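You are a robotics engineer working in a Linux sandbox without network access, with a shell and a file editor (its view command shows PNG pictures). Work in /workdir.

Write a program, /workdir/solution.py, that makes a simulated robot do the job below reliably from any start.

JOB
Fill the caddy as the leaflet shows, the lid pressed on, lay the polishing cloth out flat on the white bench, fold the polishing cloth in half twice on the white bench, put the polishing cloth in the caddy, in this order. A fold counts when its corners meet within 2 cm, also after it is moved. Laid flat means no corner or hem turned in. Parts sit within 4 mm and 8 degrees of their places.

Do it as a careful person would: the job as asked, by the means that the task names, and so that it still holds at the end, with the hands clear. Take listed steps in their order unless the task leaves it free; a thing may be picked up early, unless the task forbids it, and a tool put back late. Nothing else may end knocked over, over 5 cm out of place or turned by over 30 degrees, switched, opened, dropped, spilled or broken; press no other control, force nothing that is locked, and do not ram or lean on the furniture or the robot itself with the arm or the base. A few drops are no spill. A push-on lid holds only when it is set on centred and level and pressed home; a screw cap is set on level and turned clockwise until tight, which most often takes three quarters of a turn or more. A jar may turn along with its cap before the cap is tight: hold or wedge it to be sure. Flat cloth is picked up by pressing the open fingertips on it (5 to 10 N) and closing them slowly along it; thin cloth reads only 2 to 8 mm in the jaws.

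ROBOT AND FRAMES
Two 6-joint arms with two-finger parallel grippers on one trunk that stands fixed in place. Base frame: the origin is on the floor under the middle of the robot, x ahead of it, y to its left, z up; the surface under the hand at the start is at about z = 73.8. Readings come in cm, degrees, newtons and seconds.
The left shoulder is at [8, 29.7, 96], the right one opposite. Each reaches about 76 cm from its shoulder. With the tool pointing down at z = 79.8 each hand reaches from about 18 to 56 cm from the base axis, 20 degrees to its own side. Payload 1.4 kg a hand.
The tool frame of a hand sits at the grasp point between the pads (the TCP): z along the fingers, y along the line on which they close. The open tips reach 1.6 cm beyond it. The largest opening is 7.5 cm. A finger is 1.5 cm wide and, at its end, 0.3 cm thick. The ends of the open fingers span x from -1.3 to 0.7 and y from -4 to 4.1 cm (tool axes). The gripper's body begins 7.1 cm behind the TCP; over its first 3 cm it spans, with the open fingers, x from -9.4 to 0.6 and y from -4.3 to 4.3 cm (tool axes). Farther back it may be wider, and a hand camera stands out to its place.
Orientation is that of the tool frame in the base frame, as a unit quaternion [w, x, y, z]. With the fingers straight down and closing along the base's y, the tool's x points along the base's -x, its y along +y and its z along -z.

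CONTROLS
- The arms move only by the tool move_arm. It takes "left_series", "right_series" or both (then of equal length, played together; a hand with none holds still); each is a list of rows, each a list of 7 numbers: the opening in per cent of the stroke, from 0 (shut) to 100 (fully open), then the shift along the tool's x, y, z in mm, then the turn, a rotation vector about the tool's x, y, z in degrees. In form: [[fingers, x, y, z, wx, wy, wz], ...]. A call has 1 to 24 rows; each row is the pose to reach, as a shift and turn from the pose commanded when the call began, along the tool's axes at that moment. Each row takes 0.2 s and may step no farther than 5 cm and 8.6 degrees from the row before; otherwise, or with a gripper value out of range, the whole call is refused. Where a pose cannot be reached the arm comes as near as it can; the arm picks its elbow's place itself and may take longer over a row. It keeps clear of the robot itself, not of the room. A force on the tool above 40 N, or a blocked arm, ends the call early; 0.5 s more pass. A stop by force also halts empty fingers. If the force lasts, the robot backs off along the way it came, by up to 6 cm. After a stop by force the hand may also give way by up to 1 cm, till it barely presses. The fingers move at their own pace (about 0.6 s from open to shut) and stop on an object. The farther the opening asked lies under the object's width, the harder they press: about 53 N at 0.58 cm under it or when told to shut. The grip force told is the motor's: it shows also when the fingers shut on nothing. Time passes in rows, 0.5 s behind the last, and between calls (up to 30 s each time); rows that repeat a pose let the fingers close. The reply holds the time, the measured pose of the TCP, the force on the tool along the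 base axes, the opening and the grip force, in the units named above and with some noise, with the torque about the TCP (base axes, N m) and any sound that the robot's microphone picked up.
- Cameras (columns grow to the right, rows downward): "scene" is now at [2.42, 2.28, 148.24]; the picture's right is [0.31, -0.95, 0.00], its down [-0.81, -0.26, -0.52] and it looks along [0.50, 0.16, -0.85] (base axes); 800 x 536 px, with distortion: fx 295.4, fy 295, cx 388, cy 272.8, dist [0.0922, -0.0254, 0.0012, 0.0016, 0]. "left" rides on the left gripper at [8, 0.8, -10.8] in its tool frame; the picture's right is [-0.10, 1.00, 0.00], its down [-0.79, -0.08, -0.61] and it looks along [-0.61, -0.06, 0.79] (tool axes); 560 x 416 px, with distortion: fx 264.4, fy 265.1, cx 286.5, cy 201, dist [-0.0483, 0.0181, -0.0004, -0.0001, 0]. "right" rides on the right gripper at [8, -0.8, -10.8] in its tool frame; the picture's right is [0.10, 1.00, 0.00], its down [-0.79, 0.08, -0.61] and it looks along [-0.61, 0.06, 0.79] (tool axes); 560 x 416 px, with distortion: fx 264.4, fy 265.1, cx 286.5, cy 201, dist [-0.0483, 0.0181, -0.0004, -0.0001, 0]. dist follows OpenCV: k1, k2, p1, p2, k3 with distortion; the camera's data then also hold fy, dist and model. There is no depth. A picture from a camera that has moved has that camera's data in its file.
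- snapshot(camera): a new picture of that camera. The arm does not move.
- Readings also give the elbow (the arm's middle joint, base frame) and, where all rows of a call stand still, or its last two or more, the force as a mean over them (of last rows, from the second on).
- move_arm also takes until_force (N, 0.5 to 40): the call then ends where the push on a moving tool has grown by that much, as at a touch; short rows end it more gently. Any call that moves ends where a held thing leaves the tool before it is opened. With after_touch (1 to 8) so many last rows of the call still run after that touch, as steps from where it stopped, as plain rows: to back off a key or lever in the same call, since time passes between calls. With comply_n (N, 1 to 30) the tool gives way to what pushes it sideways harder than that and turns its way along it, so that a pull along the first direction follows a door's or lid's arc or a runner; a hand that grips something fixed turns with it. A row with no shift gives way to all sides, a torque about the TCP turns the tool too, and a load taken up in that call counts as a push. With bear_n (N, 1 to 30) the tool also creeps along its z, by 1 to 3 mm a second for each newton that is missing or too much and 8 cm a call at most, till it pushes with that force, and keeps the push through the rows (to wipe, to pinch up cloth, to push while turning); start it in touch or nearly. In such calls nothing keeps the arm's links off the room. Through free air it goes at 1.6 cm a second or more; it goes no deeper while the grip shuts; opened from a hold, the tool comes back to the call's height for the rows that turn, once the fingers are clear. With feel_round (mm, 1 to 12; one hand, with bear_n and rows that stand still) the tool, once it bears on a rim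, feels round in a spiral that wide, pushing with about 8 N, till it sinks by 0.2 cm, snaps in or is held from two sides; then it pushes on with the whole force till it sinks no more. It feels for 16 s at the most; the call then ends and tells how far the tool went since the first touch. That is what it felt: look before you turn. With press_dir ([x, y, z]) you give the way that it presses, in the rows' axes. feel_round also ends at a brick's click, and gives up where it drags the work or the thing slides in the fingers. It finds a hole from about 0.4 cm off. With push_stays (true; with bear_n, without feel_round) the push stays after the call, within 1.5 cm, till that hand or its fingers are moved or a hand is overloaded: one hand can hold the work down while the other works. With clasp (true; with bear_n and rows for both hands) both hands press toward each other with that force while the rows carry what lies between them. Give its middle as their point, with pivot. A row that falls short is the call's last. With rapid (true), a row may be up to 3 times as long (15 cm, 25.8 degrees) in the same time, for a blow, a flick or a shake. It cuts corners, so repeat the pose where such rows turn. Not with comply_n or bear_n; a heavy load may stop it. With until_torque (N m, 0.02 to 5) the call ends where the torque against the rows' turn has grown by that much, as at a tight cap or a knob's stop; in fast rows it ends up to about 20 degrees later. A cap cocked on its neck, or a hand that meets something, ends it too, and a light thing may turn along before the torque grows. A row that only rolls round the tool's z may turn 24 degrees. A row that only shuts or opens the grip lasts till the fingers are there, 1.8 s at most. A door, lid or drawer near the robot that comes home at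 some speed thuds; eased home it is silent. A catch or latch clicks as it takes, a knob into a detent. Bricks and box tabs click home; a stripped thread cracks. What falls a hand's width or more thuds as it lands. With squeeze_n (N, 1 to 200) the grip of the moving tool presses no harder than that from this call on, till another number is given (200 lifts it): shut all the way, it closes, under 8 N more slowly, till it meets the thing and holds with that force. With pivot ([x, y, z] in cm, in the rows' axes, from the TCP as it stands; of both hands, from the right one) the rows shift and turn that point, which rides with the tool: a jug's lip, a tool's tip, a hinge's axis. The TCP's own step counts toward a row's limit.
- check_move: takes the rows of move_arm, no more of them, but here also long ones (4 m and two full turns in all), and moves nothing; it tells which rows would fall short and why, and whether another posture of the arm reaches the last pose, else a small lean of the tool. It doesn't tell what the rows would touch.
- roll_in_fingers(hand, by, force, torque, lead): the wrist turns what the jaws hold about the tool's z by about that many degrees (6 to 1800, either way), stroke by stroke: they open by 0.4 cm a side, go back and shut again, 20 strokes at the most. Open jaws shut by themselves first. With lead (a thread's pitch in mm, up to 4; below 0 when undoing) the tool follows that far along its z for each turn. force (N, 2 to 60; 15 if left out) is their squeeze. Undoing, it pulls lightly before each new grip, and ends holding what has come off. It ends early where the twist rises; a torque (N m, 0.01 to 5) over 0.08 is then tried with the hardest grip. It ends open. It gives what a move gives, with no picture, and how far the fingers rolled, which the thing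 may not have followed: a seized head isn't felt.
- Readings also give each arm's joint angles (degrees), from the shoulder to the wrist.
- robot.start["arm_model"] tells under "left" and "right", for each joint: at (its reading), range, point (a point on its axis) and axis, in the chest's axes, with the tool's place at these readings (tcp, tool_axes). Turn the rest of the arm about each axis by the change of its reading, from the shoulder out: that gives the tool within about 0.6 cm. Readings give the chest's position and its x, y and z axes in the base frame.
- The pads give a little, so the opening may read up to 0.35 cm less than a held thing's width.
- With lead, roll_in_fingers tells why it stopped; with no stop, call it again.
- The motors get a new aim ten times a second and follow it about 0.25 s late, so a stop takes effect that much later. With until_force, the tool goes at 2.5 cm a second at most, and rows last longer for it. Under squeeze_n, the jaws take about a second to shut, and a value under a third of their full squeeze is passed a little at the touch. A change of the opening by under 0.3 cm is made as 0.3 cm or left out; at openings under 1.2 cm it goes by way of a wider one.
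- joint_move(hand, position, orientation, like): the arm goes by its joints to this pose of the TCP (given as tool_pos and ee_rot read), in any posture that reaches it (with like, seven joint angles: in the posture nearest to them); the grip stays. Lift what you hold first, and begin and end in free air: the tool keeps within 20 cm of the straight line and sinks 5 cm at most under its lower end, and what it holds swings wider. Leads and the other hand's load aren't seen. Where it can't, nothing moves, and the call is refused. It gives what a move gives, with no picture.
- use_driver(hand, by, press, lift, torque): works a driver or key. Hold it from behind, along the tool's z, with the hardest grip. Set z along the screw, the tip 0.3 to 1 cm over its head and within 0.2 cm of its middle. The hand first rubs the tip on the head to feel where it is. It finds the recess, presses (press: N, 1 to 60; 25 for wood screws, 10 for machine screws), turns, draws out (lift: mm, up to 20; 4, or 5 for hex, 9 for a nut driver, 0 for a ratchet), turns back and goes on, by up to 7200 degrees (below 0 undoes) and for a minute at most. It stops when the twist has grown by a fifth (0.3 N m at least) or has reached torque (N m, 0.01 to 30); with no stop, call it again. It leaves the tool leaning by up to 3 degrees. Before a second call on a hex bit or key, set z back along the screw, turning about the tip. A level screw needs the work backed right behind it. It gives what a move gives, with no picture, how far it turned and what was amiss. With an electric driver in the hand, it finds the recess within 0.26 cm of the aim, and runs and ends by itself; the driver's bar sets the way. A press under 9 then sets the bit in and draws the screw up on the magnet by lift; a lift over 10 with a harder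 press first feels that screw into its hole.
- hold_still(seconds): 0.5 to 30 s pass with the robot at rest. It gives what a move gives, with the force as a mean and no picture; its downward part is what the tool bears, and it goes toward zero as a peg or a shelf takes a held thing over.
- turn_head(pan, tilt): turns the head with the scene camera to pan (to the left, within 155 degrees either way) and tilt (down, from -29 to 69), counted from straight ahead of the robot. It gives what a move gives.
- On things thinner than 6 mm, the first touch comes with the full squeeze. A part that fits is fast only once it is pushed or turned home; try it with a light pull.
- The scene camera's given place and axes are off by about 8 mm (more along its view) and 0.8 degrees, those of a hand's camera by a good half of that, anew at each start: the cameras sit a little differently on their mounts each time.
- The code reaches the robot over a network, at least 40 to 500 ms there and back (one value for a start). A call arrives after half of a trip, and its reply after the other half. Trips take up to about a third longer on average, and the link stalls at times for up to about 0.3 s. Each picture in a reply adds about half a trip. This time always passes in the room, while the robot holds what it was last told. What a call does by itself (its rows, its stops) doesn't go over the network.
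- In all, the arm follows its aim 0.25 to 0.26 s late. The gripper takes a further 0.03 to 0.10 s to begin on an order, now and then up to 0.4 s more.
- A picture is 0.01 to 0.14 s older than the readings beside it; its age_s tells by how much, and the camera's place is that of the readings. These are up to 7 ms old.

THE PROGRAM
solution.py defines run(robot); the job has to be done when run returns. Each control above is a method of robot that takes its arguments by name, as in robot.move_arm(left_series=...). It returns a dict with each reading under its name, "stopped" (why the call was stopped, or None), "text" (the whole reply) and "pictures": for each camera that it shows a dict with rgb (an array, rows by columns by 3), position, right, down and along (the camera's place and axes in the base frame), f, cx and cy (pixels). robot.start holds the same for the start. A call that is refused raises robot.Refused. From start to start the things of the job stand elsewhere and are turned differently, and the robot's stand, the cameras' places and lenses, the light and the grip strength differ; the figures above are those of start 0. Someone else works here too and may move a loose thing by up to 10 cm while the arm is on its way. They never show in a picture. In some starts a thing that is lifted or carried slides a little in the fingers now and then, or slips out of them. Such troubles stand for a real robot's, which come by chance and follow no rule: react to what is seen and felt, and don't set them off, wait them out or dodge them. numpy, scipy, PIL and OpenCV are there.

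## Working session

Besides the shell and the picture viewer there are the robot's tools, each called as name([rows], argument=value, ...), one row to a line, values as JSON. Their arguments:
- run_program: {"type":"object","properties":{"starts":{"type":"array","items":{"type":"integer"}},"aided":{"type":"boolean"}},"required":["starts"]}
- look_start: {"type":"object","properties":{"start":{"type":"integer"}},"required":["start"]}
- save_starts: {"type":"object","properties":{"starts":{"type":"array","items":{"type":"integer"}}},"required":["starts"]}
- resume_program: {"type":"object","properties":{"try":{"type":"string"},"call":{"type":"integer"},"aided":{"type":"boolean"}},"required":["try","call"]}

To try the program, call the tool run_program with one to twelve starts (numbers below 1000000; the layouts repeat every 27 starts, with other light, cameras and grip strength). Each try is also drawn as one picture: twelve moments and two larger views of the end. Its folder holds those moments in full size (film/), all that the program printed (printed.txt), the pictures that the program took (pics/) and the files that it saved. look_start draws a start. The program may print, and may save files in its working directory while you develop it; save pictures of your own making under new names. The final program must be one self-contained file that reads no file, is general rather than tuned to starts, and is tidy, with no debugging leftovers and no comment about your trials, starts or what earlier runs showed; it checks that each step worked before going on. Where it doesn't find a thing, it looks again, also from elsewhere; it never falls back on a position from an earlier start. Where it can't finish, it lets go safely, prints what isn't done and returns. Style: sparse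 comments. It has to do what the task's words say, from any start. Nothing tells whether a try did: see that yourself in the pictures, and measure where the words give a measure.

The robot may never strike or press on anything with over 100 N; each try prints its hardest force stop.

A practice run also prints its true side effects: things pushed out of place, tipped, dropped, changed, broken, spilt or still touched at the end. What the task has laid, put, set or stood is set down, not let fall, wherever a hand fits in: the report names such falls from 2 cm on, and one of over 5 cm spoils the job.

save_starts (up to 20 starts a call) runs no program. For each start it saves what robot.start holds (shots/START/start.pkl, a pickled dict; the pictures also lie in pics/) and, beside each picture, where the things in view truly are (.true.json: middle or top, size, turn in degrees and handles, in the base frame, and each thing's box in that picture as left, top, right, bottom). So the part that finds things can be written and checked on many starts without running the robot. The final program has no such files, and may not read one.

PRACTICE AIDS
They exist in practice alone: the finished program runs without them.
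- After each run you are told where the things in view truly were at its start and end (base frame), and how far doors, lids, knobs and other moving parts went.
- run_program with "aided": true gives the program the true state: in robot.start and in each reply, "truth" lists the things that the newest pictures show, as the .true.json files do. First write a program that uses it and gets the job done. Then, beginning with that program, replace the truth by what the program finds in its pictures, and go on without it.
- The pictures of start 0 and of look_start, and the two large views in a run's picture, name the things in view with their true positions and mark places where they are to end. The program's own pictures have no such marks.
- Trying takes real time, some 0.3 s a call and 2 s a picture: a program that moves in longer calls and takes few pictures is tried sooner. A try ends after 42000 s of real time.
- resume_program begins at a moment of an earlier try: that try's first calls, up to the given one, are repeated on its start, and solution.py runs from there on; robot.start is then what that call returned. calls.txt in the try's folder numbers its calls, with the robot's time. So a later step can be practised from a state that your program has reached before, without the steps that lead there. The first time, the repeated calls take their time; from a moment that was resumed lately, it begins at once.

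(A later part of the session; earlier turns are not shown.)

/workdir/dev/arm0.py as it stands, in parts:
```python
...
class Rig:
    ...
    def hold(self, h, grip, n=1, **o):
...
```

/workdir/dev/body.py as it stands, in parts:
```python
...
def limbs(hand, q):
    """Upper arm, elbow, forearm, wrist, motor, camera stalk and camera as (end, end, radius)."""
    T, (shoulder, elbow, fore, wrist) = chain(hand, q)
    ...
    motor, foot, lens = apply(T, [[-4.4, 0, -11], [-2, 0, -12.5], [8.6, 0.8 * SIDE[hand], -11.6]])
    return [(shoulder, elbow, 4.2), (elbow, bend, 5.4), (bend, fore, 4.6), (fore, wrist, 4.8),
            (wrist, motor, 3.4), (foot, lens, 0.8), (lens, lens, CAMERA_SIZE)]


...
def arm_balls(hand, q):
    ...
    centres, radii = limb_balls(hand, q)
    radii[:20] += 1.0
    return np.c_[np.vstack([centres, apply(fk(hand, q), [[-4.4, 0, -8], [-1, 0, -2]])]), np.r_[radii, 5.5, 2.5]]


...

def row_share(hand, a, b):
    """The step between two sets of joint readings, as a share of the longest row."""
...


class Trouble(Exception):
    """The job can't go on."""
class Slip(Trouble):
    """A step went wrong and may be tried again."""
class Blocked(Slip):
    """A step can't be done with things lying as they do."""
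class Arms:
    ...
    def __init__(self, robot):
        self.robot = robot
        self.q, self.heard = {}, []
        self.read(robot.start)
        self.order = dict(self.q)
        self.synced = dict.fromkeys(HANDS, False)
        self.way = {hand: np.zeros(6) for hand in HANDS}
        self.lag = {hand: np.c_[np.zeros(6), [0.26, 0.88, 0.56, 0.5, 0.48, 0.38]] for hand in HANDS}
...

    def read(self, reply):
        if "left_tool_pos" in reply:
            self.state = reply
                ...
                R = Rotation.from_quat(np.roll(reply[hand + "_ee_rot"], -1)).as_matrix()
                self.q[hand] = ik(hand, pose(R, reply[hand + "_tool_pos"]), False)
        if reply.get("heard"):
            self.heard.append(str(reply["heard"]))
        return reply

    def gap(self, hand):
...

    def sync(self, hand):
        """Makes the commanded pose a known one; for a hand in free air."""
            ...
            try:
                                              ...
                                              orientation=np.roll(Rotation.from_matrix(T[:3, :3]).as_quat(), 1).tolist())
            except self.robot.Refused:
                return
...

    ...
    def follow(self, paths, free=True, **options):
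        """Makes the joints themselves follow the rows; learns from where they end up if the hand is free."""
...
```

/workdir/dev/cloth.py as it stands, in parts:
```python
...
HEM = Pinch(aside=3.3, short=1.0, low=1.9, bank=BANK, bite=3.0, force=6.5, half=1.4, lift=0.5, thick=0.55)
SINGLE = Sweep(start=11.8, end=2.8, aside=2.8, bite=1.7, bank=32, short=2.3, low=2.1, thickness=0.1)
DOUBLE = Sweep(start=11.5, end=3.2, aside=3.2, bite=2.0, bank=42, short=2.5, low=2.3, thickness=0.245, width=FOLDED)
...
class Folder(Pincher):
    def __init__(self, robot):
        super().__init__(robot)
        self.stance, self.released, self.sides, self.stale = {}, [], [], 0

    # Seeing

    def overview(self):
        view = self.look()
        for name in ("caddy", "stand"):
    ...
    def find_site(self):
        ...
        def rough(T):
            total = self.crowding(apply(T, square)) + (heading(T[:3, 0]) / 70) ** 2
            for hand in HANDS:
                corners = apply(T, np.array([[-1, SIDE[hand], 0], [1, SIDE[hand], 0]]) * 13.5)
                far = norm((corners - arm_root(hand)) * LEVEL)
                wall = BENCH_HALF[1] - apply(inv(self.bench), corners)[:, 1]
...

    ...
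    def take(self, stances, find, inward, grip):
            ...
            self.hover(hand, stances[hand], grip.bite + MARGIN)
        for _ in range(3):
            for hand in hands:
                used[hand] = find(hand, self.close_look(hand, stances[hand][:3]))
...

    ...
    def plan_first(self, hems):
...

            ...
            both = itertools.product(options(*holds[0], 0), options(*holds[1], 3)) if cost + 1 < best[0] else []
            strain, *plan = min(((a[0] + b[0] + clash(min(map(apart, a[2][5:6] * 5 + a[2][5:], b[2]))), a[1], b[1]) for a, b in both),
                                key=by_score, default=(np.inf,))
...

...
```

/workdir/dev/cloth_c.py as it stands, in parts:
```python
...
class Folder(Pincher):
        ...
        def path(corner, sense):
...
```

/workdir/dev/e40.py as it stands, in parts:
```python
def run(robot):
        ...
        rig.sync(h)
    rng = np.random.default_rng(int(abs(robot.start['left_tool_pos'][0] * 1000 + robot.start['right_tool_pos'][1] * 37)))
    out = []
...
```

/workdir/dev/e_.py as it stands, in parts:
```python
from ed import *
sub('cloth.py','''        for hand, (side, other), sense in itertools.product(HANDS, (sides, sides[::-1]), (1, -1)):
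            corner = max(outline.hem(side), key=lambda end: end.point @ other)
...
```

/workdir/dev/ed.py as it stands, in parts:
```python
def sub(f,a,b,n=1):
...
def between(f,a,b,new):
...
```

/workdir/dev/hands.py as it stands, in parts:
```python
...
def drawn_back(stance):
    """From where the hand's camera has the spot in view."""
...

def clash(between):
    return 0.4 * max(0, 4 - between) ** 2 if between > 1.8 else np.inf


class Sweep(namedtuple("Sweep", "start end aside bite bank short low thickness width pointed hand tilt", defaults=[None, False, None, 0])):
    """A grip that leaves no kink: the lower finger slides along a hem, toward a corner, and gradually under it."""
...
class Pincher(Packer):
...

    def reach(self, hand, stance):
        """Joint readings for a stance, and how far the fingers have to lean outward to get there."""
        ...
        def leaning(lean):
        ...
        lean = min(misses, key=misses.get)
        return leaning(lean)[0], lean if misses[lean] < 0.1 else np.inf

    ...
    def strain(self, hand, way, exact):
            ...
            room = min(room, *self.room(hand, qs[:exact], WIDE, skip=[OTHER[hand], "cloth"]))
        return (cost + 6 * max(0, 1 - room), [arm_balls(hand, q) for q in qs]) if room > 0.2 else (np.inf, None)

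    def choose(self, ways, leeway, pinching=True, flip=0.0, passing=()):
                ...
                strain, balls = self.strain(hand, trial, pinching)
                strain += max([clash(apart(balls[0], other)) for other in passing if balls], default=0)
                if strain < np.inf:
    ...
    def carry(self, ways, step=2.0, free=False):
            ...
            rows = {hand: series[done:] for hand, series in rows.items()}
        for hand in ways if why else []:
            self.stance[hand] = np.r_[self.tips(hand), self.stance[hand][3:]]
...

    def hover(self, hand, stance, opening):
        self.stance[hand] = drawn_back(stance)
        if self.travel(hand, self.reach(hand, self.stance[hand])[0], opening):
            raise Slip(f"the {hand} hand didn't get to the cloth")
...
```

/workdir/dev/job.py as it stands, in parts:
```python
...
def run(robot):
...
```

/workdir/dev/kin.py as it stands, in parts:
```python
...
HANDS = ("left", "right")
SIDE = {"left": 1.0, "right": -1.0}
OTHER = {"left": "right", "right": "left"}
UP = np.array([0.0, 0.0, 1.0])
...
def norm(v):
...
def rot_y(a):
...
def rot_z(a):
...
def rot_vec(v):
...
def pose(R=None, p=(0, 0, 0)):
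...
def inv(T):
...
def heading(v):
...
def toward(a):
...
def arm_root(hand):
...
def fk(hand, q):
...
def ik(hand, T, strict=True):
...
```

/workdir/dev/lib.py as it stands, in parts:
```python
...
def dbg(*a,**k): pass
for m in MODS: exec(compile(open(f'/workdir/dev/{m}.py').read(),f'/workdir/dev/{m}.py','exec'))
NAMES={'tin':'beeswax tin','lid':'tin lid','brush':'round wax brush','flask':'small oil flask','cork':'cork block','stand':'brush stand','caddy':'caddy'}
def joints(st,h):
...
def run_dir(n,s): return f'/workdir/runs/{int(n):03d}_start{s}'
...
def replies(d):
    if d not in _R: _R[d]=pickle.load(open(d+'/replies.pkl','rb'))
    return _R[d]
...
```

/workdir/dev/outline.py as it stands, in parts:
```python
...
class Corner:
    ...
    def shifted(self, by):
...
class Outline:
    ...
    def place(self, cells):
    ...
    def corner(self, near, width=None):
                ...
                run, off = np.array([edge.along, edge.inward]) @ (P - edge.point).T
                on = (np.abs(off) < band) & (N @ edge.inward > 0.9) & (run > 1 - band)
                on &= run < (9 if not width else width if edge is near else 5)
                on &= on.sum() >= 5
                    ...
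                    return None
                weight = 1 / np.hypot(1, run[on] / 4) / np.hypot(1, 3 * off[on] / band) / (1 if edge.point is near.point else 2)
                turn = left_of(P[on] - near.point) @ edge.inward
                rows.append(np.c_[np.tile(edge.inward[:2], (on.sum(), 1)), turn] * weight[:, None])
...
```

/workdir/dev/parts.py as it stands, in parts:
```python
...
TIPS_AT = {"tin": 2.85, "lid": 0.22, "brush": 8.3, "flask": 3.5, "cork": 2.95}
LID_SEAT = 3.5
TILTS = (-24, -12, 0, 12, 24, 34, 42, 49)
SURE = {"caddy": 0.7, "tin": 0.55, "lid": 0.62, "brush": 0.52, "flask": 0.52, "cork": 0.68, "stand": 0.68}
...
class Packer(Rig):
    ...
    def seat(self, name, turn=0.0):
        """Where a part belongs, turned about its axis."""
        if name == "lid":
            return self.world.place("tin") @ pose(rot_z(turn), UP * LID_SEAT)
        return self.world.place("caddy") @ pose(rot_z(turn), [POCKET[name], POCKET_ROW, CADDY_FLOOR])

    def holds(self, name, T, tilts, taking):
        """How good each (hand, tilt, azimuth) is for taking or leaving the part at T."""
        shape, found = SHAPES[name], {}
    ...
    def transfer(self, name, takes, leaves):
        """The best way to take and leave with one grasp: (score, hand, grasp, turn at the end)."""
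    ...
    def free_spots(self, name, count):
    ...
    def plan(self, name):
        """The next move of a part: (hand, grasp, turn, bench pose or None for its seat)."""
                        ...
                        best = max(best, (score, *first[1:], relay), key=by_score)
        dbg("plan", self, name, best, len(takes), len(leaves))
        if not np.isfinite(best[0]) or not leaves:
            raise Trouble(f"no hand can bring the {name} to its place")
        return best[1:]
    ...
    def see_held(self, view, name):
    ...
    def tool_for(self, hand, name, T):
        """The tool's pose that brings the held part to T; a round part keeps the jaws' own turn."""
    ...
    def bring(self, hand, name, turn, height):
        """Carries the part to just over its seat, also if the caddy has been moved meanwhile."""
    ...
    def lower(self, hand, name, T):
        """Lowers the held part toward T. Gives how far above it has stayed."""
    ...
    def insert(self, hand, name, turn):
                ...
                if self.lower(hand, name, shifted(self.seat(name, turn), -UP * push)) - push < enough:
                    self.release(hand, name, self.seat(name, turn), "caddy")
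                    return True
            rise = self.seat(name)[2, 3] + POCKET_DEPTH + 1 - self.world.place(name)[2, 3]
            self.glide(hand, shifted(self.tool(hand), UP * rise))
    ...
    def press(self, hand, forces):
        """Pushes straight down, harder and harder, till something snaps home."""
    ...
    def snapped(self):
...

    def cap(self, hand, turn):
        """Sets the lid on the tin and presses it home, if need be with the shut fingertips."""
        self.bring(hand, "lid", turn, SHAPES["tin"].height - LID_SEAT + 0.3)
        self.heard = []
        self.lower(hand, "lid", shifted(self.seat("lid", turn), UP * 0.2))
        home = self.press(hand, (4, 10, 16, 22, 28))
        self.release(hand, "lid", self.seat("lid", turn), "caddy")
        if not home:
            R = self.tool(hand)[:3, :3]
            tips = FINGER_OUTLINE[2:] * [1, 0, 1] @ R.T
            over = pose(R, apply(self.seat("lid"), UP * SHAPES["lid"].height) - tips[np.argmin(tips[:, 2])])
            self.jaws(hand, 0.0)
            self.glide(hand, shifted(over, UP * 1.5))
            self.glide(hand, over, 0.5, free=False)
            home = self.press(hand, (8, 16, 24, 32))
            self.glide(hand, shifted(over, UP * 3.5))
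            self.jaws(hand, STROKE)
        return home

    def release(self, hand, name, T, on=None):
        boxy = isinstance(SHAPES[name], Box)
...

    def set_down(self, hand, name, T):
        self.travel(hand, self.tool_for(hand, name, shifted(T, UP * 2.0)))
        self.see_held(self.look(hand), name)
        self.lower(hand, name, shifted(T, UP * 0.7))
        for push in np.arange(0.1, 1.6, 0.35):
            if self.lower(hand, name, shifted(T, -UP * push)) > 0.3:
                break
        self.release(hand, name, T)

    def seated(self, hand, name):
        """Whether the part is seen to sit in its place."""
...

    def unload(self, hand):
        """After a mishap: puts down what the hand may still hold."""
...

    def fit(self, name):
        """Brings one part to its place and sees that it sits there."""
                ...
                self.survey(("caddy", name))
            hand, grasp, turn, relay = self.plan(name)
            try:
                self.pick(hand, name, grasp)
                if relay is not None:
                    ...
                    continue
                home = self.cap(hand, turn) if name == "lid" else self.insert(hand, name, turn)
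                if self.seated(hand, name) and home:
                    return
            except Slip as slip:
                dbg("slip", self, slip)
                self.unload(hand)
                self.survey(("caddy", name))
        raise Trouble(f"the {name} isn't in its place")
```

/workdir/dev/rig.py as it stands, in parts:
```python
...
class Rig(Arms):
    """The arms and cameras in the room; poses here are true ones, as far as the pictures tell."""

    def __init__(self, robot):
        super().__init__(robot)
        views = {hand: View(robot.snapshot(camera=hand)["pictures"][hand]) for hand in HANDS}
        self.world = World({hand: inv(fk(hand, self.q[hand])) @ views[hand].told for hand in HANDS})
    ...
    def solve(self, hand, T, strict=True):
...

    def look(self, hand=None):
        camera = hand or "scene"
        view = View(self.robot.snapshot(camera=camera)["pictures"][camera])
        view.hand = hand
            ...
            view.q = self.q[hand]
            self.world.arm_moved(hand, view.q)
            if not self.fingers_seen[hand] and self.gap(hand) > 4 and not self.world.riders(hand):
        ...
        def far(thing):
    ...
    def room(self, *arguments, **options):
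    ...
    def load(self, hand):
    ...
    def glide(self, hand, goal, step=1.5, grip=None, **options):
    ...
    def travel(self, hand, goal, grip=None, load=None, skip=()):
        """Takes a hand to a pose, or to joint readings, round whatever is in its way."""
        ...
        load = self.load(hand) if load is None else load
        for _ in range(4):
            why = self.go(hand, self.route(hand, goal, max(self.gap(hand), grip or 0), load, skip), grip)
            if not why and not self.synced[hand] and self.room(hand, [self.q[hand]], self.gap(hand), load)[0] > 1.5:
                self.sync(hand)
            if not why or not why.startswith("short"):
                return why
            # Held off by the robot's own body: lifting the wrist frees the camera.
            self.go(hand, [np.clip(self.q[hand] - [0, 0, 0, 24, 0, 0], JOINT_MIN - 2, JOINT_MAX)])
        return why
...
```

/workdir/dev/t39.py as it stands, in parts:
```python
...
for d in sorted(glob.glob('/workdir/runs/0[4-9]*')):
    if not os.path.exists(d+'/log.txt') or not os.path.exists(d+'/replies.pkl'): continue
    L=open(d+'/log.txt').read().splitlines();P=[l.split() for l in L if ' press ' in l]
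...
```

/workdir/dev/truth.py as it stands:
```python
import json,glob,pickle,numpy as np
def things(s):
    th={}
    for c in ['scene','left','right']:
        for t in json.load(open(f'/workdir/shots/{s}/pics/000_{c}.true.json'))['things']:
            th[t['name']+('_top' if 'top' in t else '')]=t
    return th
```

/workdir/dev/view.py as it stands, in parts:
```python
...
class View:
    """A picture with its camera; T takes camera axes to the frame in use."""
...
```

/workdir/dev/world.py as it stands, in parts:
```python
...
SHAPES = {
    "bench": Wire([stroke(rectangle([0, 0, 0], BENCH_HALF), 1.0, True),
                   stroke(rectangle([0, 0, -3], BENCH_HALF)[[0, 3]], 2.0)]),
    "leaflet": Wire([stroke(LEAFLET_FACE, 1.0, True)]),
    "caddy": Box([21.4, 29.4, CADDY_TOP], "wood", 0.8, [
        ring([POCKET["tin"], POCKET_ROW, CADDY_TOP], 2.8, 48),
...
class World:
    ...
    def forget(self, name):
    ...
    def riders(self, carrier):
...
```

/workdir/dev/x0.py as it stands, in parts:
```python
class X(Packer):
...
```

```bash
cd /workdir/dev; cat > t48.py <<'E'
from lib import *
np.set_printoptions(precision=2,suppress=True,linewidth=200)
def tr(r):
    t=r.get('truth');return {x['name']:x for x in ((t['things'] if isinstance(t,dict) else t) if t else []) if 'top' not in x}
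S={}
for d in sorted(glob.glob('/workdir/runs/0[5-9]*')):
    if not os.path.exists(d+'/log.txt') or not os.path.exists(d+'/replies.pkl'): continue
    P=[(int(l.split()[0]),int(l.split()[3])) for l in open(d+'/log.txt') if 's    press ' in l]
    if not P or P[0][1]!=4: continue
    R=pickle.load(open(d+'/replies.pkl','rb'));last=P[-1][0]
    snap=[(n,R[n][2]['heard']) for n in range(P[0][0]-1,last+2) if R[n][2].get('heard')]
    f=dict(P).get(snap[0][0]) if snap else None
    h=[k for k in R[P[0][0]][1] if 'series' in k][0][:-7];q=joints(R[P[0][0]][2],h)
    S.setdefault(f,[]).append(d.split('start')[1]+'/%d'%(180-q[1:4].sum()))
    if f not in (10,16):
        out=[]
        for n in range(P[0][0]-2,last+8):
            t=tr(R[n][2])
            if 'tin lid' in t and 'beeswax tin' in t and (n in dict(P) or n==P[0][0]-2 or n==last+7): out.append('%s:%s'%(dict(P).get(n,''),np.round(np.subtract(t['tin lid']['centre'],t['beeswax tin']['centre']),1)))
        print(d[-13:],f,' '.join(out).replace('  ',' '))
for k,v in S.items(): print(k,' '.join(v))
print(t.get('tin lid'))
E
python t48.py
```

```text
ns/052_start0 4 :[-0.1 0.1 3.1] 4:[0. 0. 1.9] :[0. 0. 1.9]
ns/052_start5 None :[0. 0.1 3. ] 4:[ 0.4 -0.1 2.7] 10:[ 0.4 -0.1 2.7] 16:[0.4 0. 2.7] 22:[ 0.4 -0.1 2.7] 8:[ 8.7 -5.8 -0.2] 16:[ 8.7 -5.8 -0.2] 24:[ 8.7 -5.8 -0.2] 32:[ 8.7 -5.8 -0.2] :[ 8.9 -5.9 -0.2]
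ns/053_start9 None :[0. 0. 2.9] 4:[ 0.3 -0.1 2.7] 10:[ 0.4 -0.1 2.6] 16:[ 0.4 -0.1 2.5] 22:[ 0.5 -0.1 2.5] 28:[ 0.5 -0.1 2.5] 8:[ 0.8 -0.2 2.5] 16:[ 0.7 -0.2 2.5] 24:[ 0.7 -0.1 2.5] :[ 0.7 -0.1 2.5]
s/056_start38 22 :[0.1 0.1 3.2] 4:[0. 0.1 2. ] 10:[0. 0.1 2. ] 16:[0. 0.1 2. ] 22:[0. 0. 1.9] :[0. 0. 1.9]
s/070_start56 22 :[-0.1 0.  2.8] 4:[0. 0. 2.] 10:[0. 0. 2.] 16:[0. 0.1 1.9] 22:[0. 0. 1.9] :[0. 0. 1.9]
s/070_start57 22 :[0. 0.1 3.1] 4:[-0.1 0.  2. ] 10:[0. 0. 2.] 16:[0. 0. 2.] 22:[0. 0. 1.9] :[0. 0. 1.9]
s/070_start63 None :[ 0.1 -0.1 3. ] 4:[ 0.5 -0.2 2.8] 10:[ 0.5 -0.1 2.6] 16:[ 0.6 -0.2 2.5] 22:[ 0.7 -0.2 2.5] 28:[ 0.7 -0.2 2.5] 8:[ 0.9 -0.3 2.5] 16:[ 0.9 -0.2 2.5] 24:[ 0.8 -0.2 2.5] :[ 0.9 -0.2 2.5]
s/070_start72 None :[-0.1 0.  3.2] 4:[0.4 0. 2.8] 10:[0.5 0.1 2.7] 16:[0.7 0.1 2.5] 22:[0.7 0.2 2.3] 28:[1.4 0.3 2.4] 8:[1.3 0.3 2.4] 16:[1.3 0.2 2.3] :[1.3 0.2 2.4]
s/070_start77 22 :[0.2 0. 3. ] 4:[0.3 0. 2.7] 10:[0. 0. 2.1] 16:[0. 0. 2.] 22:[0. 0. 1.9] :[0. 0. 1.9]
/097_start108 None :[ 0.2 -0.1 3.1] 4:[ 0.3 -0.2 2.7] 10:[ 0.4 -0.3 2.6] 16:[ 0.4 -0.3 2.4] 22:[ 0.4 -0.3 2.4] 28:[ 0.5 -0.3 2.4] 8:[ 0.5 -0.3 2.4] 16:[ 0.5 -0.3 2.4] :[ 0.9 -0.5 2.3]
/097_start121 22 :[-0.2 -0.1 3.1] 4:[-0.1 0.1 2.7] 10:[-0.1 0.1 2.7] 16:[0. 0.1 2.6] 22:[-0.1 0.  1.8] :[0. 0. 1.9]
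4 0/30
16 1/33 10/10 11/0 15/10 3/42 4/28 6/-1 7/32 8/21 9/47 11/0 15/11 3/43 6/0 8/21 30/43 31/26 33/0 35/19 37/22 42/12 53/-2 54/26 55/32 58/26 59/22 109/33 111/43 112/23 113/0 114/0 115/33 116/20 118/9 120/31
None 5/26 9/48 63/49 72/52 108/30
10 28/32 62/21 119/1
22 38/0 56/0 57/44 77/21 121/32
{'name': 'tin lid', 'centre': [55.4, -10.6, 79.0], 'size': [6.0, 5.9, 1.1], 'yaw': -85.0, 'tilt': 0, 'foot_top_z': [78.4, 79.5]}
```

```bash
cd /workdir/dev; cat > t49.py <<'E'
from lib import *
import re
np.set_printoptions(precision=2,suppress=True,linewidth=200)
def tr(r):
    t=r.get('truth');return {x['name']:x for x in ((t['things'] if isinstance(t,dict) else t) if t else []) if 'top' not in x}
rows=[]
for d in sorted(glob.glob('/workdir/runs/0[5-9]*')):
    if not os.path.exists(d+'/log.txt') or not os.path.exists(d+'/replies.pkl'): continue
    L=open(d+'/log.txt').readlines();k=[i for i,l in enumerate(L) if 's    press 4 ' in l]
    if not k: continue
    a=[l for l in L[:k[0]] if 'align lid' in l][-1];m=np.array(re.search(r'\[(.*)\]',a).group(1).split(),float);n0=int(a.split()[0]);n=int(L[k[0]].split()[0])
    R=pickle.load(open(d+'/replies.pkl','rb'));h=[k for k in R[n][1] if 'series' in k][0][:-7];q=joints(R[n][2],h);B=rot_z(-q[0])
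    p=[B@R[i][2][h+'_tool_pos'] for i in (n0-1,n-1,n,n+1)];o=[B@np.subtract(tr(R[i][2])['tin lid']['centre'],tr(R[i][2])['beeswax tin']['centre']) for i in (n0-1,n-1,n)]
    rows.append([int(d.split('start')[1]),180-q[1:4].sum(),o[0][0],o[0][1],o[0][2]-1.9-1.12-m[2],*(p[1]-p[0])[:2],1.12+m[2]+(p[1]-p[0])[2],o[1][0],o[1][2]-1.9,1.12+m[2]+(p[2]-p[0])[2],o[2][2]-1.9])
rows=np.array(rows);print('start tilt | true off at align r,t, zerr | drift r,t, zest | true r, z | after4: zest ztrue')
bad=rows[:,-1]>.4;print(rows[bad]);print(np.percentile(rows[~bad],[0,10,50,90,100],axis=0));print(np.polyfit(rows[:,1],rows[:,2],1),np.polyfit(rows[:,1],rows[:,4],1), np.corrcoef(rows[:,[1,2,4]].T))
E
python t49.py
```

```text
start tilt | true off at align r,t, zerr | drift r,t, zest | true r, z | after4: zest ztrue
[[ 10.    10.9    0.2    0.03  -0.18   0.01   0.     0.85   0.3    0.8    0.8    0.7 ]
 [  5.    26.2   -0.02   0.1   -0.02   0.36  -0.09   0.79   0.3    0.8    0.8    0.8 ]
 [  9.    48.6    0.     0.    -0.02   0.25  -0.27   0.7    0.31   0.9    0.56   0.8 ]
 [ 42.    12.1    0.32   0.17  -0.03  -0.05  -0.13   0.81   0.21   0.8    0.76   0.8 ]
 [ 54.    26.9   -0.1    0.03   0.03   0.38   0.03   0.68   0.22   0.9    0.56   0.8 ]
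 [ 63.    49.1    0.12  -0.08   0.07   0.38   0.06   0.73   0.53   0.9    0.62   0.9 ]
 [ 72.    52.    -0.1    0.02   0.05   0.23  -0.11   0.61   0.2    0.9    0.48   0.9 ]
 [ 77.    21.8    0.2   -0.03  -0.01   0.08   0.03   0.86   0.2    0.8    0.81   0.8 ]
 [108.    30.3    0.22   0.02  -0.08   0.13  -0.04   0.97   0.36   0.8    0.88   0.8 ]
 [109.    33.     0.1    0.    -0.07   0.2    0.06   0.81   0.4    0.9    0.76   0.8 ]
 [113.    -0.2   -0.3   -0.05   0.13   0.01   0.     0.67  -0.3    0.8    0.68   0.8 ]
 [118.     9.6    0.2    0.02   0.04   0.21   0.06   0.84   0.39   0.9    0.83   0.9 ]
 [119.     1.4    0.1    0.01  -0.09   0.14  -0.04   0.83   0.2    0.8    0.73   0.7 ]
 [121.    32.5   -0.22  -0.02   0.11   0.16   0.16   0.65  -0.06   0.8    0.56   0.8 ]]
[[  0.    -2.3   -0.14  -0.13  -0.18  -0.22  -0.11   0.05  -0.2    0.1   -0.25   0.  ]
 [  3.4   -0.62  -0.1   -0.09  -0.11  -0.09  -0.09   0.1   -0.1    0.14  -0.13   0.1 ]
 [ 31.    22.3    0.     0.    -0.01  -0.03   0.     0.22   0.     0.2    0.03   0.1 ]
 [113.2   43.64   0.1    0.1    0.08   0.1    0.11   0.4    0.     0.4    0.22   0.2 ]
 [120.    47.5    0.22   0.11   0.15   0.2    0.16   0.83   0.2    0.8    0.28   0.4 ]]
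[-0.    0.07] [ 0.   -0.05] [[ 1.   -0.3   0.37]
 [-0.3   1.   -0.38]
 [ 0.37 -0.38  1.  ]]
```

```bash
cd /workdir/dev; grep -n "PLAN\|SLIP\|STAGE" ../runs/097_start120/log.txt | cut -c1-110 | head -14; n=$(grep -m1 "SLIP the place" ../runs/097_start120/log.txt | cut -d' ' -f1); ./lg 97 120 $((n-12)) $((n+10)) zzz 130 | head -60
```

```text
57:19 33s PLAN tin -1.14 right 34 30 70 False
65:21 36s SLIP the tin wasn't where it had been seen
82:23 40s PLAN tin -1.15 right 34 30 70 False
133:51 75s STAGE tin
134:51 75s PLAN lid -3.72 left 24 350 -30 [38.38  0.4  72.98]
152:66 104s PLAN lid -1.14 right 34 70 -40 False
205:95 141s STAGE lid
206:95 141s PLAN brush -4.89 left 42 340 -30 [39.78 -9.5  72.89]
230:119 185s PLAN brush -1.14 right 34 60 40 False
250:133 205s SLIP the place for the brush wasn't reached
272:144 225s PLAN brush -inf 0 25
121 193s follow r n11 [-0.11 0.4 -0.07 -0.16 -0.65 0.22] 
122 193s obs right brush 0.87 err [-0.16 -0.38 -0.31]
123 194s follow r n3 [-0.08 -0.27 0.14 0.25 -0.02 -0.06] 
124 194s obs right brush 0.78 err [-0.19 -0.37 -0.32]
125 196s follow r n6 [ 0.07 0. -0.31 0.59 -0.05 -0.04] 
125 196s at grasp [-0.03 0.01 0.06] [-0.1, -1.0, 1.8]
127 199s follow r n3 [ 0.08 0.12 0.03 -0.02 -0.02 0.1 ] 
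128 199s obs right brush 0.97 err [-0.22 -0.41 -0.14]
128 199s route right 61 0.19 [2.56 1.64]
129 203s follow r n13 [-0.35 1.19 -2.68 0.02 0.27 -0.06] 
130 203s obs right brush 0.84 err [1.01 0.41 2.01]
130 203s obs right caddy 0.33 err [ 0.69 0.26 -0.24]
130 203s obs right caddy 0.38 err [ 0.69 0.26 -0.24]
131 205s follow r n4 [ 0.46 -0.93 2.33 0.4 0.01 0.04] 
132 205s track None caddy 0.30 [ 63.27 -30.89 72.86] False
133 205s track right caddy 0.28 [ 60.5 -16.23 72.86] False
133 205s SLIP the place for the brush wasn't reached
133 205s route right 25 0.80 [2.6 2.6]
134 210s follow r n7 [ 0.46 -0.7 0.1 -0.33 0.6 -0.34] 
135 211s follow r n6 [-0.14 0.4 0.5 0.09 0.52 0.13] 
136 213s follow r n3 [ 0.06 -0.07 0.26 0.23 0.4 -0.04] 
137 214s follow r n3 [-0.08 0.46 0.06 0.76 0.31 0.16] 
138 215s follow r n3 [ 0.09 0.02 0.22 -0.08 0.46 -0.01] 
139 216s follow r n3 [-0.11 -0.24 -0.12 0.07 0.39 0.13] 
140 218s follow r n3 [ 0.03 -0.53 -0.62 0.73 0.34 0.12] 
142 221s follow r n7 [-0.04 0.39 0.44 -0.15 0.24 0.04] 
142 221s route right 55 0.80 [2.6 2.6]
143 225s follow r n16 [-2.05 -0.26 -0.67 0.19 1.95 -1.26] 
```

```bash
cd /workdir/dev; ./lg 97 120 143 146 zzz 130; python - <<'E'
import cv2,glob,numpy as np
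d='/workdir/runs/097_start120/'
F=[d+'o130_caddy.jpg']+sorted(glob.glob(d+'pics/*scene.png'))[-3:-1]
print(F)
cv2.imwrite('/workdir/v/a.png',np.hstack([cv2.resize(im,None,fx=416/im.shape[0],fy=416/im.shape[0]) for im in map(cv2.imread,F)]))
E
```

```text
143 225s follow r n16 [-2.05 -0.26 -0.67 0.19 1.95 -1.26] 
144 225s track None caddy 0.86 [ 55.55 -23.49 72.86] False
144 225s obs None caddy 0.97 err [ 0.63 0.22 -0.24]
144 225s track None brush 0.85 [ 58.02 -10.5 73.71] LYING
144 225s obs None brush 0.90 err [ 0.65 0.29 -0.36]
144 225s track None flask 0.73 [37.11 10.63 72.86] False
144 225s obs None flask 0.91 err [ 0.21 0.04 -0.29]
144 225s track None cork 0.90 [43.57 9.97 72.86] False
144 225s obs None cork 1.00 err [ 0.15 0.09 -0.27]
144 225s track None stand 0.81 [60.27 -3.15 72.86] False
144 225s obs None stand 0.96 err [ 0.45 0.14 -0.24]
144 225s PLAN brush -inf 0 25
145 225s END MEET [ 7.6 14.2] all 22.8 xy 22.8
['/workdir/runs/097_start120/o130_caddy.jpg', '/workdir/runs/097_start120/pics/157_scene.png', '/workdir/runs/097_start120/pics/170_scene.png']
```

View /workdir/v/a.png

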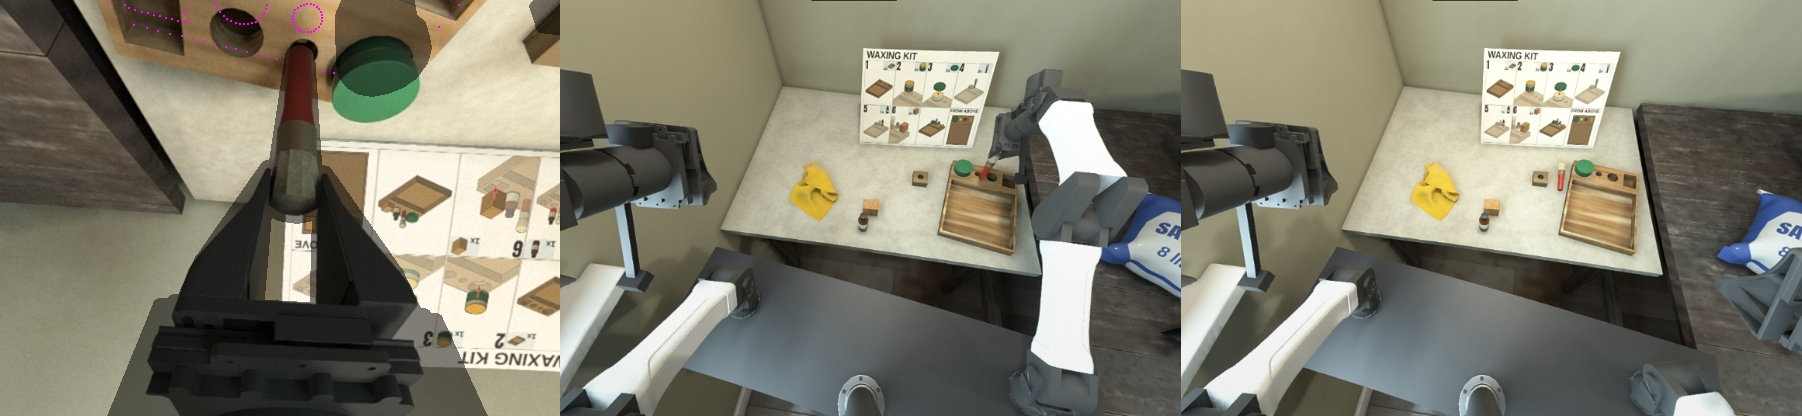

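```bash
cd /workdir/dev; mkdir -p bak; cp body.py rig.py parts.py hands.py outline.py cloth.py bak/; cat > p2.py <<'E'
from ed import *
# body
sub('body.py','''    """Upper arm, elbow, forearm, wrist, motor, camera stalk and camera as (end, end, radius)."""''','''    """Upper arm, elbow, forearm, wrist, two motors, camera stalk and camera as (end, end, radius)."""''')
sub('body.py','''    return [(shoulder, elbow, 4.2), (elbow, bend, 5.4), (bend, fore, 4.6), (fore, wrist, 4.8),
''','''    knuckle = wrist + rot_z(q[0]) @ rot_y(sum(q[1:4]) - 90) @ [-1, 0, 5.5]
    return [(shoulder, elbow, 4.2), (elbow, bend, 5.4), (bend, fore, 4.6), (fore, wrist, 4.8), (wrist, knuckle, 3.4),
''')
sub('body.py','radii[:20] += 1.0','radii[:25] += np.repeat([1, 1, 1, 1, 2], 5)')
sub('body.py','''def row_share(''','''def bent(q, least):
    """The same posture with the elbow bent at least so far."""
    return q + max(0, least - q[2]) * np.array([0, -0.5, 1, -0.5, 0, 0])


def row_share(''')
sub('body.py','''        self.q, self.heard = {}, []
        self.read(robot.start)
        self.order = dict(self.q)
        self.synced = dict.fromkeys(HANDS, False)
''','''        self.q, self.heard = {}, []
        self.synced = dict.fromkeys(HANDS, False)
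        self.read(robot.start)
        self.order = dict(self.q)
''')
sub('body.py','''reply[hand + "_tool_pos"]), False)
''','''reply[hand + "_tool_pos"]), False)
                self.synced[hand] &= not self.overstretched(hand)
''')
between('body.py','    def sync(','            except self.robot.Refused','''    def overstretched(self, hand):
        return self.state[hand + "_joint angles"][3] < 10

    def sync(self, hand):
        """Makes the commanded pose a known one, with the elbow up; for a hand in free air."""
        if not self.synced[hand]:
            q = bent(self.q[hand], 30 * self.overstretched(hand))
            T, side = fk(hand, q), SIDE[hand]
            try:
                reply = self.robot.joint_move(hand=hand, position=T[:3, 3].tolist(),
                                              orientation=np.roll(Rotation.from_matrix(T[:3, :3]).as_quat(), 1).tolist(),
                                              like=np.r_[-side * q[0], q[1], 0, q[2:4], 90 + side * q[4], -side * q[5]].tolist())
''')
# rig
between('rig.py','''        view = View(self.robot.snapshot(camera=camera)''','''            self.world.arm_moved''','''        for _ in range(4):
            view = View(self.robot.snapshot(camera=camera)["pictures"][camera])
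            if not hand or self.at_rest(hand, view):
                break
        view.hand = hand
        if hand:
            view.q = self.q[hand]
''')
sub('rig.py','''    def look(self''','''    def at_rest(self, hand, view):
        before, self.q[hand] = self.q[hand], ik(hand, view.told @ inv(self.world.mounts[hand]), False)
        return row_share(hand, before, self.q[hand]) < 0.04

    def look(self''')
# parts
between('parts.py','    def cap(','    def release(','''    def cap(self, hand, turn):
        """Sets the lid on the tin, a little aside each time till it sinks over the rim, and presses it home."""
        outward = heading(self.seat("lid")[:3, 3] - arm_root(hand))
        for aside, way in ((0, 0), (0.17, 180), (0.17, 0), (0.3, 180), (0.2, 110), (0.2, 250), (0.3, 0), (0, 0)):
            self.bring(hand, "lid", turn, LID_RIM + 0.3)
            seat = self.seat("lid", turn)
            self.heard = []
            for height in (LID_RIM + 0.15, 0.3):
                self.lower(hand, "lid", shifted(seat, toward(outward + way) * aside + UP * height))
            self.press(hand, [4])
            above = self.world.place("lid")[2, 3] - seat[2, 3]
            dbg("lid above", self, above)
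            if self.snapped() or (above < 0.47 and self.press(hand, range(10, 35, 6))):
                return self.release(hand, "lid", seat, "caddy")
            self.glide(hand, shifted(self.tool(hand), UP * 2), 0.7)
        raise Slip("the lid didn't snap home")

''')
sub('parts.py','LID_SEAT = 3.5\n','LID_SEAT, LID_RIM = 3.5, 0.82\n')
sub('parts.py','''                    self.release(hand, name, self.seat(name, turn), "caddy")
                    return True
''','''                    return self.release(hand, name, self.seat(name, turn), "caddy")
''')
sub('parts.py','''                home = self.cap(hand, turn) if name == "lid" else self.insert(hand, name, turn)
                if self.seated(hand, name) and home:
''','''                if name == "lid":
                    self.cap(hand, turn)
                else:
                    self.insert(hand, name, turn)
                if self.seated(hand, name):
''')
sub('parts.py','''            hand, grasp, turn, relay = self.plan(name)
            try:
''','''            try:
                hand, grasp, turn, relay = self.plan(name)
''')
sub('parts.py','''                self.unload(hand)
                self.survey''','''                self.unload()
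                self.survey''')
sub('parts.py','raise Trouble(f"no hand can bring','raise Blocked(f"no hand can bring')
sub('parts.py','''        dbg("plan", self''','''        if np.isinf(best[0]) and T[2, 2] < 0.9:
            takes = self.holds(name, T, LYING_TILTS, True)
            for spot, hand in itertools.product(self.free_spots(name, 3), HANDS):
                R = rot_z(heading(arm_root(hand) - spot) - heading(T[:3, 2])) @ T[:3, :3]
                relay = pose(R, np.r_[spot[:2] - R[:2, 2] * SHAPES[name].height / 2, T[2, 3]])
                score, *move = self.transfer(name, takes, self.holds(name, relay, LYING_TILTS, False))
                best = max(best, (score - norm(spot - arm_root(hand)), *move, relay), key=by_score)
        dbg("plan", self''')
sub('parts.py','''SURE =''','''LYING_TILTS = (-140, -120, -100, -80, -60, -40, 40, 60, 80, 100, 120, 140)
SURE =''')
between('parts.py','    def unload(','    def fit(','''    def unload(self):
        """After a mishap: puts down what a hand may still hold."""
        for name, hand in [(name, hand) for hand in HANDS for name in self.world.riders(hand)]:
            if self.gap(hand) > 1.0:
                tool, here = self.tool(hand), self.world.place(name)
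                R = rot_vec(np.degrees(np.cross(here[:3, 2], UP)) * (here[2, 2] > 0.9)) @ here[:3, :3]
                drop = -(SHAPES[name].corners @ R[2]).min()
                for spot in sorted(self.free_spots(name, 6), key=lambda spot: norm(spot - here[:3, 3])):
                    T = pose(rot_z(heading(spot - arm_root(hand)) - heading(tool[:3, 3] - arm_root(hand))) @ R, spot + UP * drop)
                    q = self.solve(hand, self.tool_for(hand, name, T))
                    if q is not None and self.room(hand, [q], self.gap(hand) + 1)[0] > 0.3:
                        self.set_down(hand, name, T)
                        break
                else:
                    self.land(hand, name, pose(here[:3, :3], np.r_[here[:2, 3], self.world.level + drop]))
            self.world.forget(name)

''')
between('parts.py','    def set_down(','        for push in np.arange(0.1','''    def set_down(self, hand, name, T):
        self.travel(hand, self.tool_for(hand, name, shifted(T, UP * 2.0)))
        with contextlib.suppress(Slip):
            self.see_held(self.look(hand), name)
        self.land(hand, name, T)

    def land(self, hand, name, T):
        self.lower(hand, name, shifted(T, UP * 0.7))
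''')
sub('job.py','''            for hand in HANDS:
                rig.unload(hand)
''','''            rig.unload()
''')
# hands
sub('hands.py','return leaning(lean)[0], lean if','return bent(leaning(lean)[0], 24), lean if')
between('hands.py','''        for _ in range(3):
            why = self.follow(rows, free)''','''        for hand in ways if why else []''','''        for hand, series in rows.items() if free else []:
            before, (last, grip) = series[-2][0] if len(series) > 1 else self.q[hand], series.pop()
            series += [(before + share * (last - before), grip) for share in (0.45, 0.8, 1)]
        for _ in range(3):
            why = self.follow(rows, free)
            if not why or "left the tool" not in why:
                break
            done = np.argmin(sum(norm(np.array([q for q, _ in rows[hand]]) - self.q[hand]) for hand in ways))
            rows = {hand: series[done:] for hand, series in rows.items()}
''')
sub('hands.py','''def clash(between):
    return 0.4 * max(0, 4 - between) ** 2 if between > 1.8 else np.inf


''','')
sub('hands.py','''    def reach(self''','''    def __init__(self, robot):
        super().__init__(robot)
        self.stance, self.wary = {}, 0.0

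    def clash(self, between):
        return 0.4 * max(0, 4 + self.wary - between) ** 2 if between > 1.5 else np.inf

    def reach(self''')
sub('hands.py','max([clash(','max([self.clash(')
sub('hands.py','+ clash(min','+ self.clash(min')
sub('cloth.py','+ clash(min','+ self.clash(min')
sub('cloth.py','self.stance, self.released, self.sides, self.stale = {}, [], [], 0','self.released, self.sides, self.stale = [], [], 0')
sub('hands.py','6 * max(0, 1 - room)','6 * max(0, 1 + self.wary / 2 - room)')
sub('hands.py','''opening):
            raise Slip(f"the {hand} hand''','''opening):
            self.wary = min(self.wary + 1.5, 4.5)
            raise Slip(f"the {hand} hand''')
sub('hands.py','''        return (cost + 6 *''','''            cost += self.reach(hand, way[-1])[1] / 5
        if exact:
            hovering = self.reach(hand, drawn_back(way[0]))[0]
            cost += 3 * max(0, -self.room(hand, [hovering], 4.0, skip=[OTHER[hand], "cloth"])[0])
        return (cost + 6 *''')
# outline
sub('outline.py','''(run > 1 - band)
                on &= run < (9 if not width else width if edge is near else 5)''','''(run > 1 - band)
                on &= run < (14 if not width else width if edge is near else 9)''')
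sub('outline.py','weight = 1 / np.hypot(1, run[on] / 4) / np.hypot','weight = np.interp(run[on], [1, 4, 8, 14], [0.2, 1, 1, 0.6]) / np.hypot')
sub('outline.py',' / (1 if edge.point is near.point else 2)\n','\n                weight /= 1 if edge.point is near.point else 2\n')
sub('cloth.py','short=2.3, low=2.1','short=1.9, low=2.1')
E
python p2.py; cat ed.py; grep -n "told" view.py; sed -n '/def sync/,/def play/p' body.py; python - <<'E'
from lib import *
np.set_printoptions(precision=3,suppress=True,linewidth=200)
R=replies(run_dir(97,120));M={};last=None;out=[]
for n,(name,k,r) in enumerate(R):
    if 'left_tool_pos' in r: last=r
    if name=='snapshot' and k['camera']!='scene':
        h=k['camera'];p=r['pictures'][h];v=View({**p,'rgb':np.zeros((416,560,3),np.uint8)})
        q=ik(h,pose(Rotation.from_quat(np.roll(last[h+'_ee_rot'],-1)).as_matrix(),last[h+'_tool_pos']),False)
        M.setdefault(h,inv(fk(h,q))@v.told);out.append(row_share(h,q,ik(h,v.told@inv(M[h]),False)))
print(np.array(out),list(r.keys()))
E
```

```text
def sub(f,a,b,n=1):
    f='/workdir/dev/'+f; s=open(f).read(); assert s.count(a)>=1,(f,a); open(f,'w').write(s.replace(a,b) if n==0 else s.replace(a,b,n))
def between(f,a,b,new):
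    f='/workdir/dev/'+f; s=open(f).read(); i=s.index(a); j=s.index(b,i) if b else len(s); open(f,'w').write(s[:i]+new+s[j:])
15:        self.told = pose(u @ vt, picture["position"])
16:        self.T = self.told.copy()
    def sync(self, hand):
        """Makes the commanded pose a known one, with the elbow up; for a hand in free air."""
        if not self.synced[hand]:
            q = bent(self.q[hand], 30 * self.overstretched(hand))
            T, side = fk(hand, q), SIDE[hand]
            try:
                reply = self.robot.joint_move(hand=hand, position=T[:3, 3].tolist(),
                                              orientation=np.roll(Rotation.from_matrix(T[:3, :3]).as_quat(), 1).tolist(),
                                              like=np.r_[-side * q[0], q[1], 0, q[2:4], 90 + side * q[4], -side * q[5]].tolist())
            except self.robot.Refused:
                return
            self.read(reply)
            self.order[hand], self.way[hand], self.synced[hand] = q, np.zeros(6), not reply["stopped"]
            self.lag[hand][:, 0] = 0

    def play(self, orders, **options):
[0.    0.    0.012 0.01  0.016 0.015 0.018 0.024 0.013 0.015 0.016 0.045 0.015 0.013 0.015 0.024 0.018 0.022 0.012 0.011 0.012 0.012 0.021 0.017 0.02  0.019 0.012 0.011 0.009 0.019 0.015 0.018 0.017
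 0.02  0.025 0.016 0.01  0.023 0.022 0.017 0.013 0.009 0.074 0.041] ['stopped', 'taken', 'truth', 'pictures', 'view']
```

```bash
cd /workdir/dev; python - <<'E'
from lib import *
np.set_printoptions(precision=2,suppress=True,linewidth=200)
R=replies(run_dir(97,120))
for n in range(127,134):
    name,k,r=R[n];t=r.get('truth');t={x['name']:x for x in ((t['things'] if isinstance(t,dict) else t) if t else []) if 'top' not in x}.get('round wax brush',{})
    print(n,name,r.get('clock'),r.get('right_joint angles'),r.get('right_tool_pos'),r.get('right_wrist_force'),t.get('centre'),t.get('tilt'),[(c,np.array(p['position']),p.get('age_s')) for c,p in r['pictures'].items() if c=='right'])
E
```

```text
127 move_arm 199.2 [31.0, 15.4, 0.0, 122.6, 10.3, 89.2, 2.9] [39.02, -9.62, 84.56] [0.6, -0.7, -3.0] [39.7, -9.0, 80.1] 1 []
128 snapshot None None None None [39.7, -9.0, 80.1] 1 [('right', array([ 28.56, -16.51,  89.64]), 0.046)]
129 move_arm 203.1 [6.5, 72.4, 0.0, 15.1, 60.6, 87.2, 0.6] [65.85, -22.36, 88.35] [-2.9, -0.7, 2.1] [66.3, -22.3, 82.1] 3 []
130 snapshot None None None None [66.1, -22.3, 81.9] 4 [('right', array([ 53.47, -25.01,  93.21]), 0.025)]
131 move_arm 205.1 [6.9, 68.5, 0.0, 19.7, 66.5, 87.1, 0.6] [62.65, -22.25, 88.88] [6.6, 2.4, -2.0] [63.5, -22.6, 83.5] 7 []
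132 snapshot None None None None [63.4, -22.6, 83.4] 8 []
133 snapshot None None None None [63.4, -22.6, 83.4] 8 [('right', array([ 51.01, -24.9 ,  95.22]), 0.044)]
```

```bash
cd /workdir/dev; python - <<'E'
from lib import *
np.set_printoptions(precision=2,suppress=True,linewidth=200)
R=replies(run_dir(97,120))
for n in list(range(32,42))+list(range(76,84)):
    name,k,r=R[n];t=r.get('truth');t={x['name']:x for x in ((t['things'] if isinstance(t,dict) else t) if t else []) if 'top' not in x}.get('beeswax tin' if n<50 else 'tin lid',{})
    if name=='move_arm' and t and r['right_finger_force']>9: print(n,r.get('right_joint angles'),np.subtract(r.get('right_tool_pos'),t['centre']),t.get('tilt'))
for n in (128,130,133):
    v=R[n][2]['view'];print(v['q']['right'],v['tools']['right'][:3,3],(inv(v['tools']['right'])@v['things']['brush'])[:3,3])
E
python - <<'E'
import cv2,glob,numpy as np
d='/workdir/runs/097_start120/'
F=sorted(glob.glob(d+'pics/*right.png'))[-3:]
cv2.imwrite('/workdir/v/a.png',np.hstack([im[:,140:440] for im in map(cv2.imread,F)]))
E
```

```text
32 [11.7, 68.0, 0.0, 38.0, 42.9, 90.5, 5.6] [-0.26 -0.18  1.89] 1
34 [12.0, 70.2, 0.0, 37.2, 41.7, 90.6, 5.6] [-0.25  0.02  2.02] 1
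36 [12.1, 69.6, 0.0, 39.0, 39.7, 90.6, 5.2] [-0.2  -0.08  1.95] 1
38 [12.2, 69.9, 0.0, 36.8, 41.2, 90.7, 5.2] [-0.41  0.    1.95] 0
40 [12.1, 70.0, 0.0, 37.3, 40.7, 90.7, 5.1] [-0.29 -0.12  1.87] 0
76 [12.6, 68.7, 0.0, 36.2, 42.4, 91.6, 5.3] [-0.22 -0.23  1.09] 1
78 [12.5, 72.1, 0.0, 34.5, 41.5, 91.6, 5.3] [-0.31 -0.12  1.16] 0
80 [12.3, 71.7, 0.0, 35.8, 40.6, 91.6, 5.3] [-0.17 -0.26  1.2 ] 0
82 [12.3, 71.6, 0.0, 35.3, 41.4, 91.6, 5.2] [-0.17 -0.25  1.24] 1
[ 31.03  15.39 122.5   10.34   0.74   2.97] [39.02 -9.62 84.35] [ 5.09 -0.03  8.57]
[ 6.44 73.04 13.76 61.39  2.89  0.58] [ 66.67 -21.94  88.28] [ 4.98 -0.12  8.57]
[ 6.9  69.15 18.33 67.2   2.9   0.62] [ 63.51 -21.87  88.72] [ 4.99 -0.1   8.53]
```

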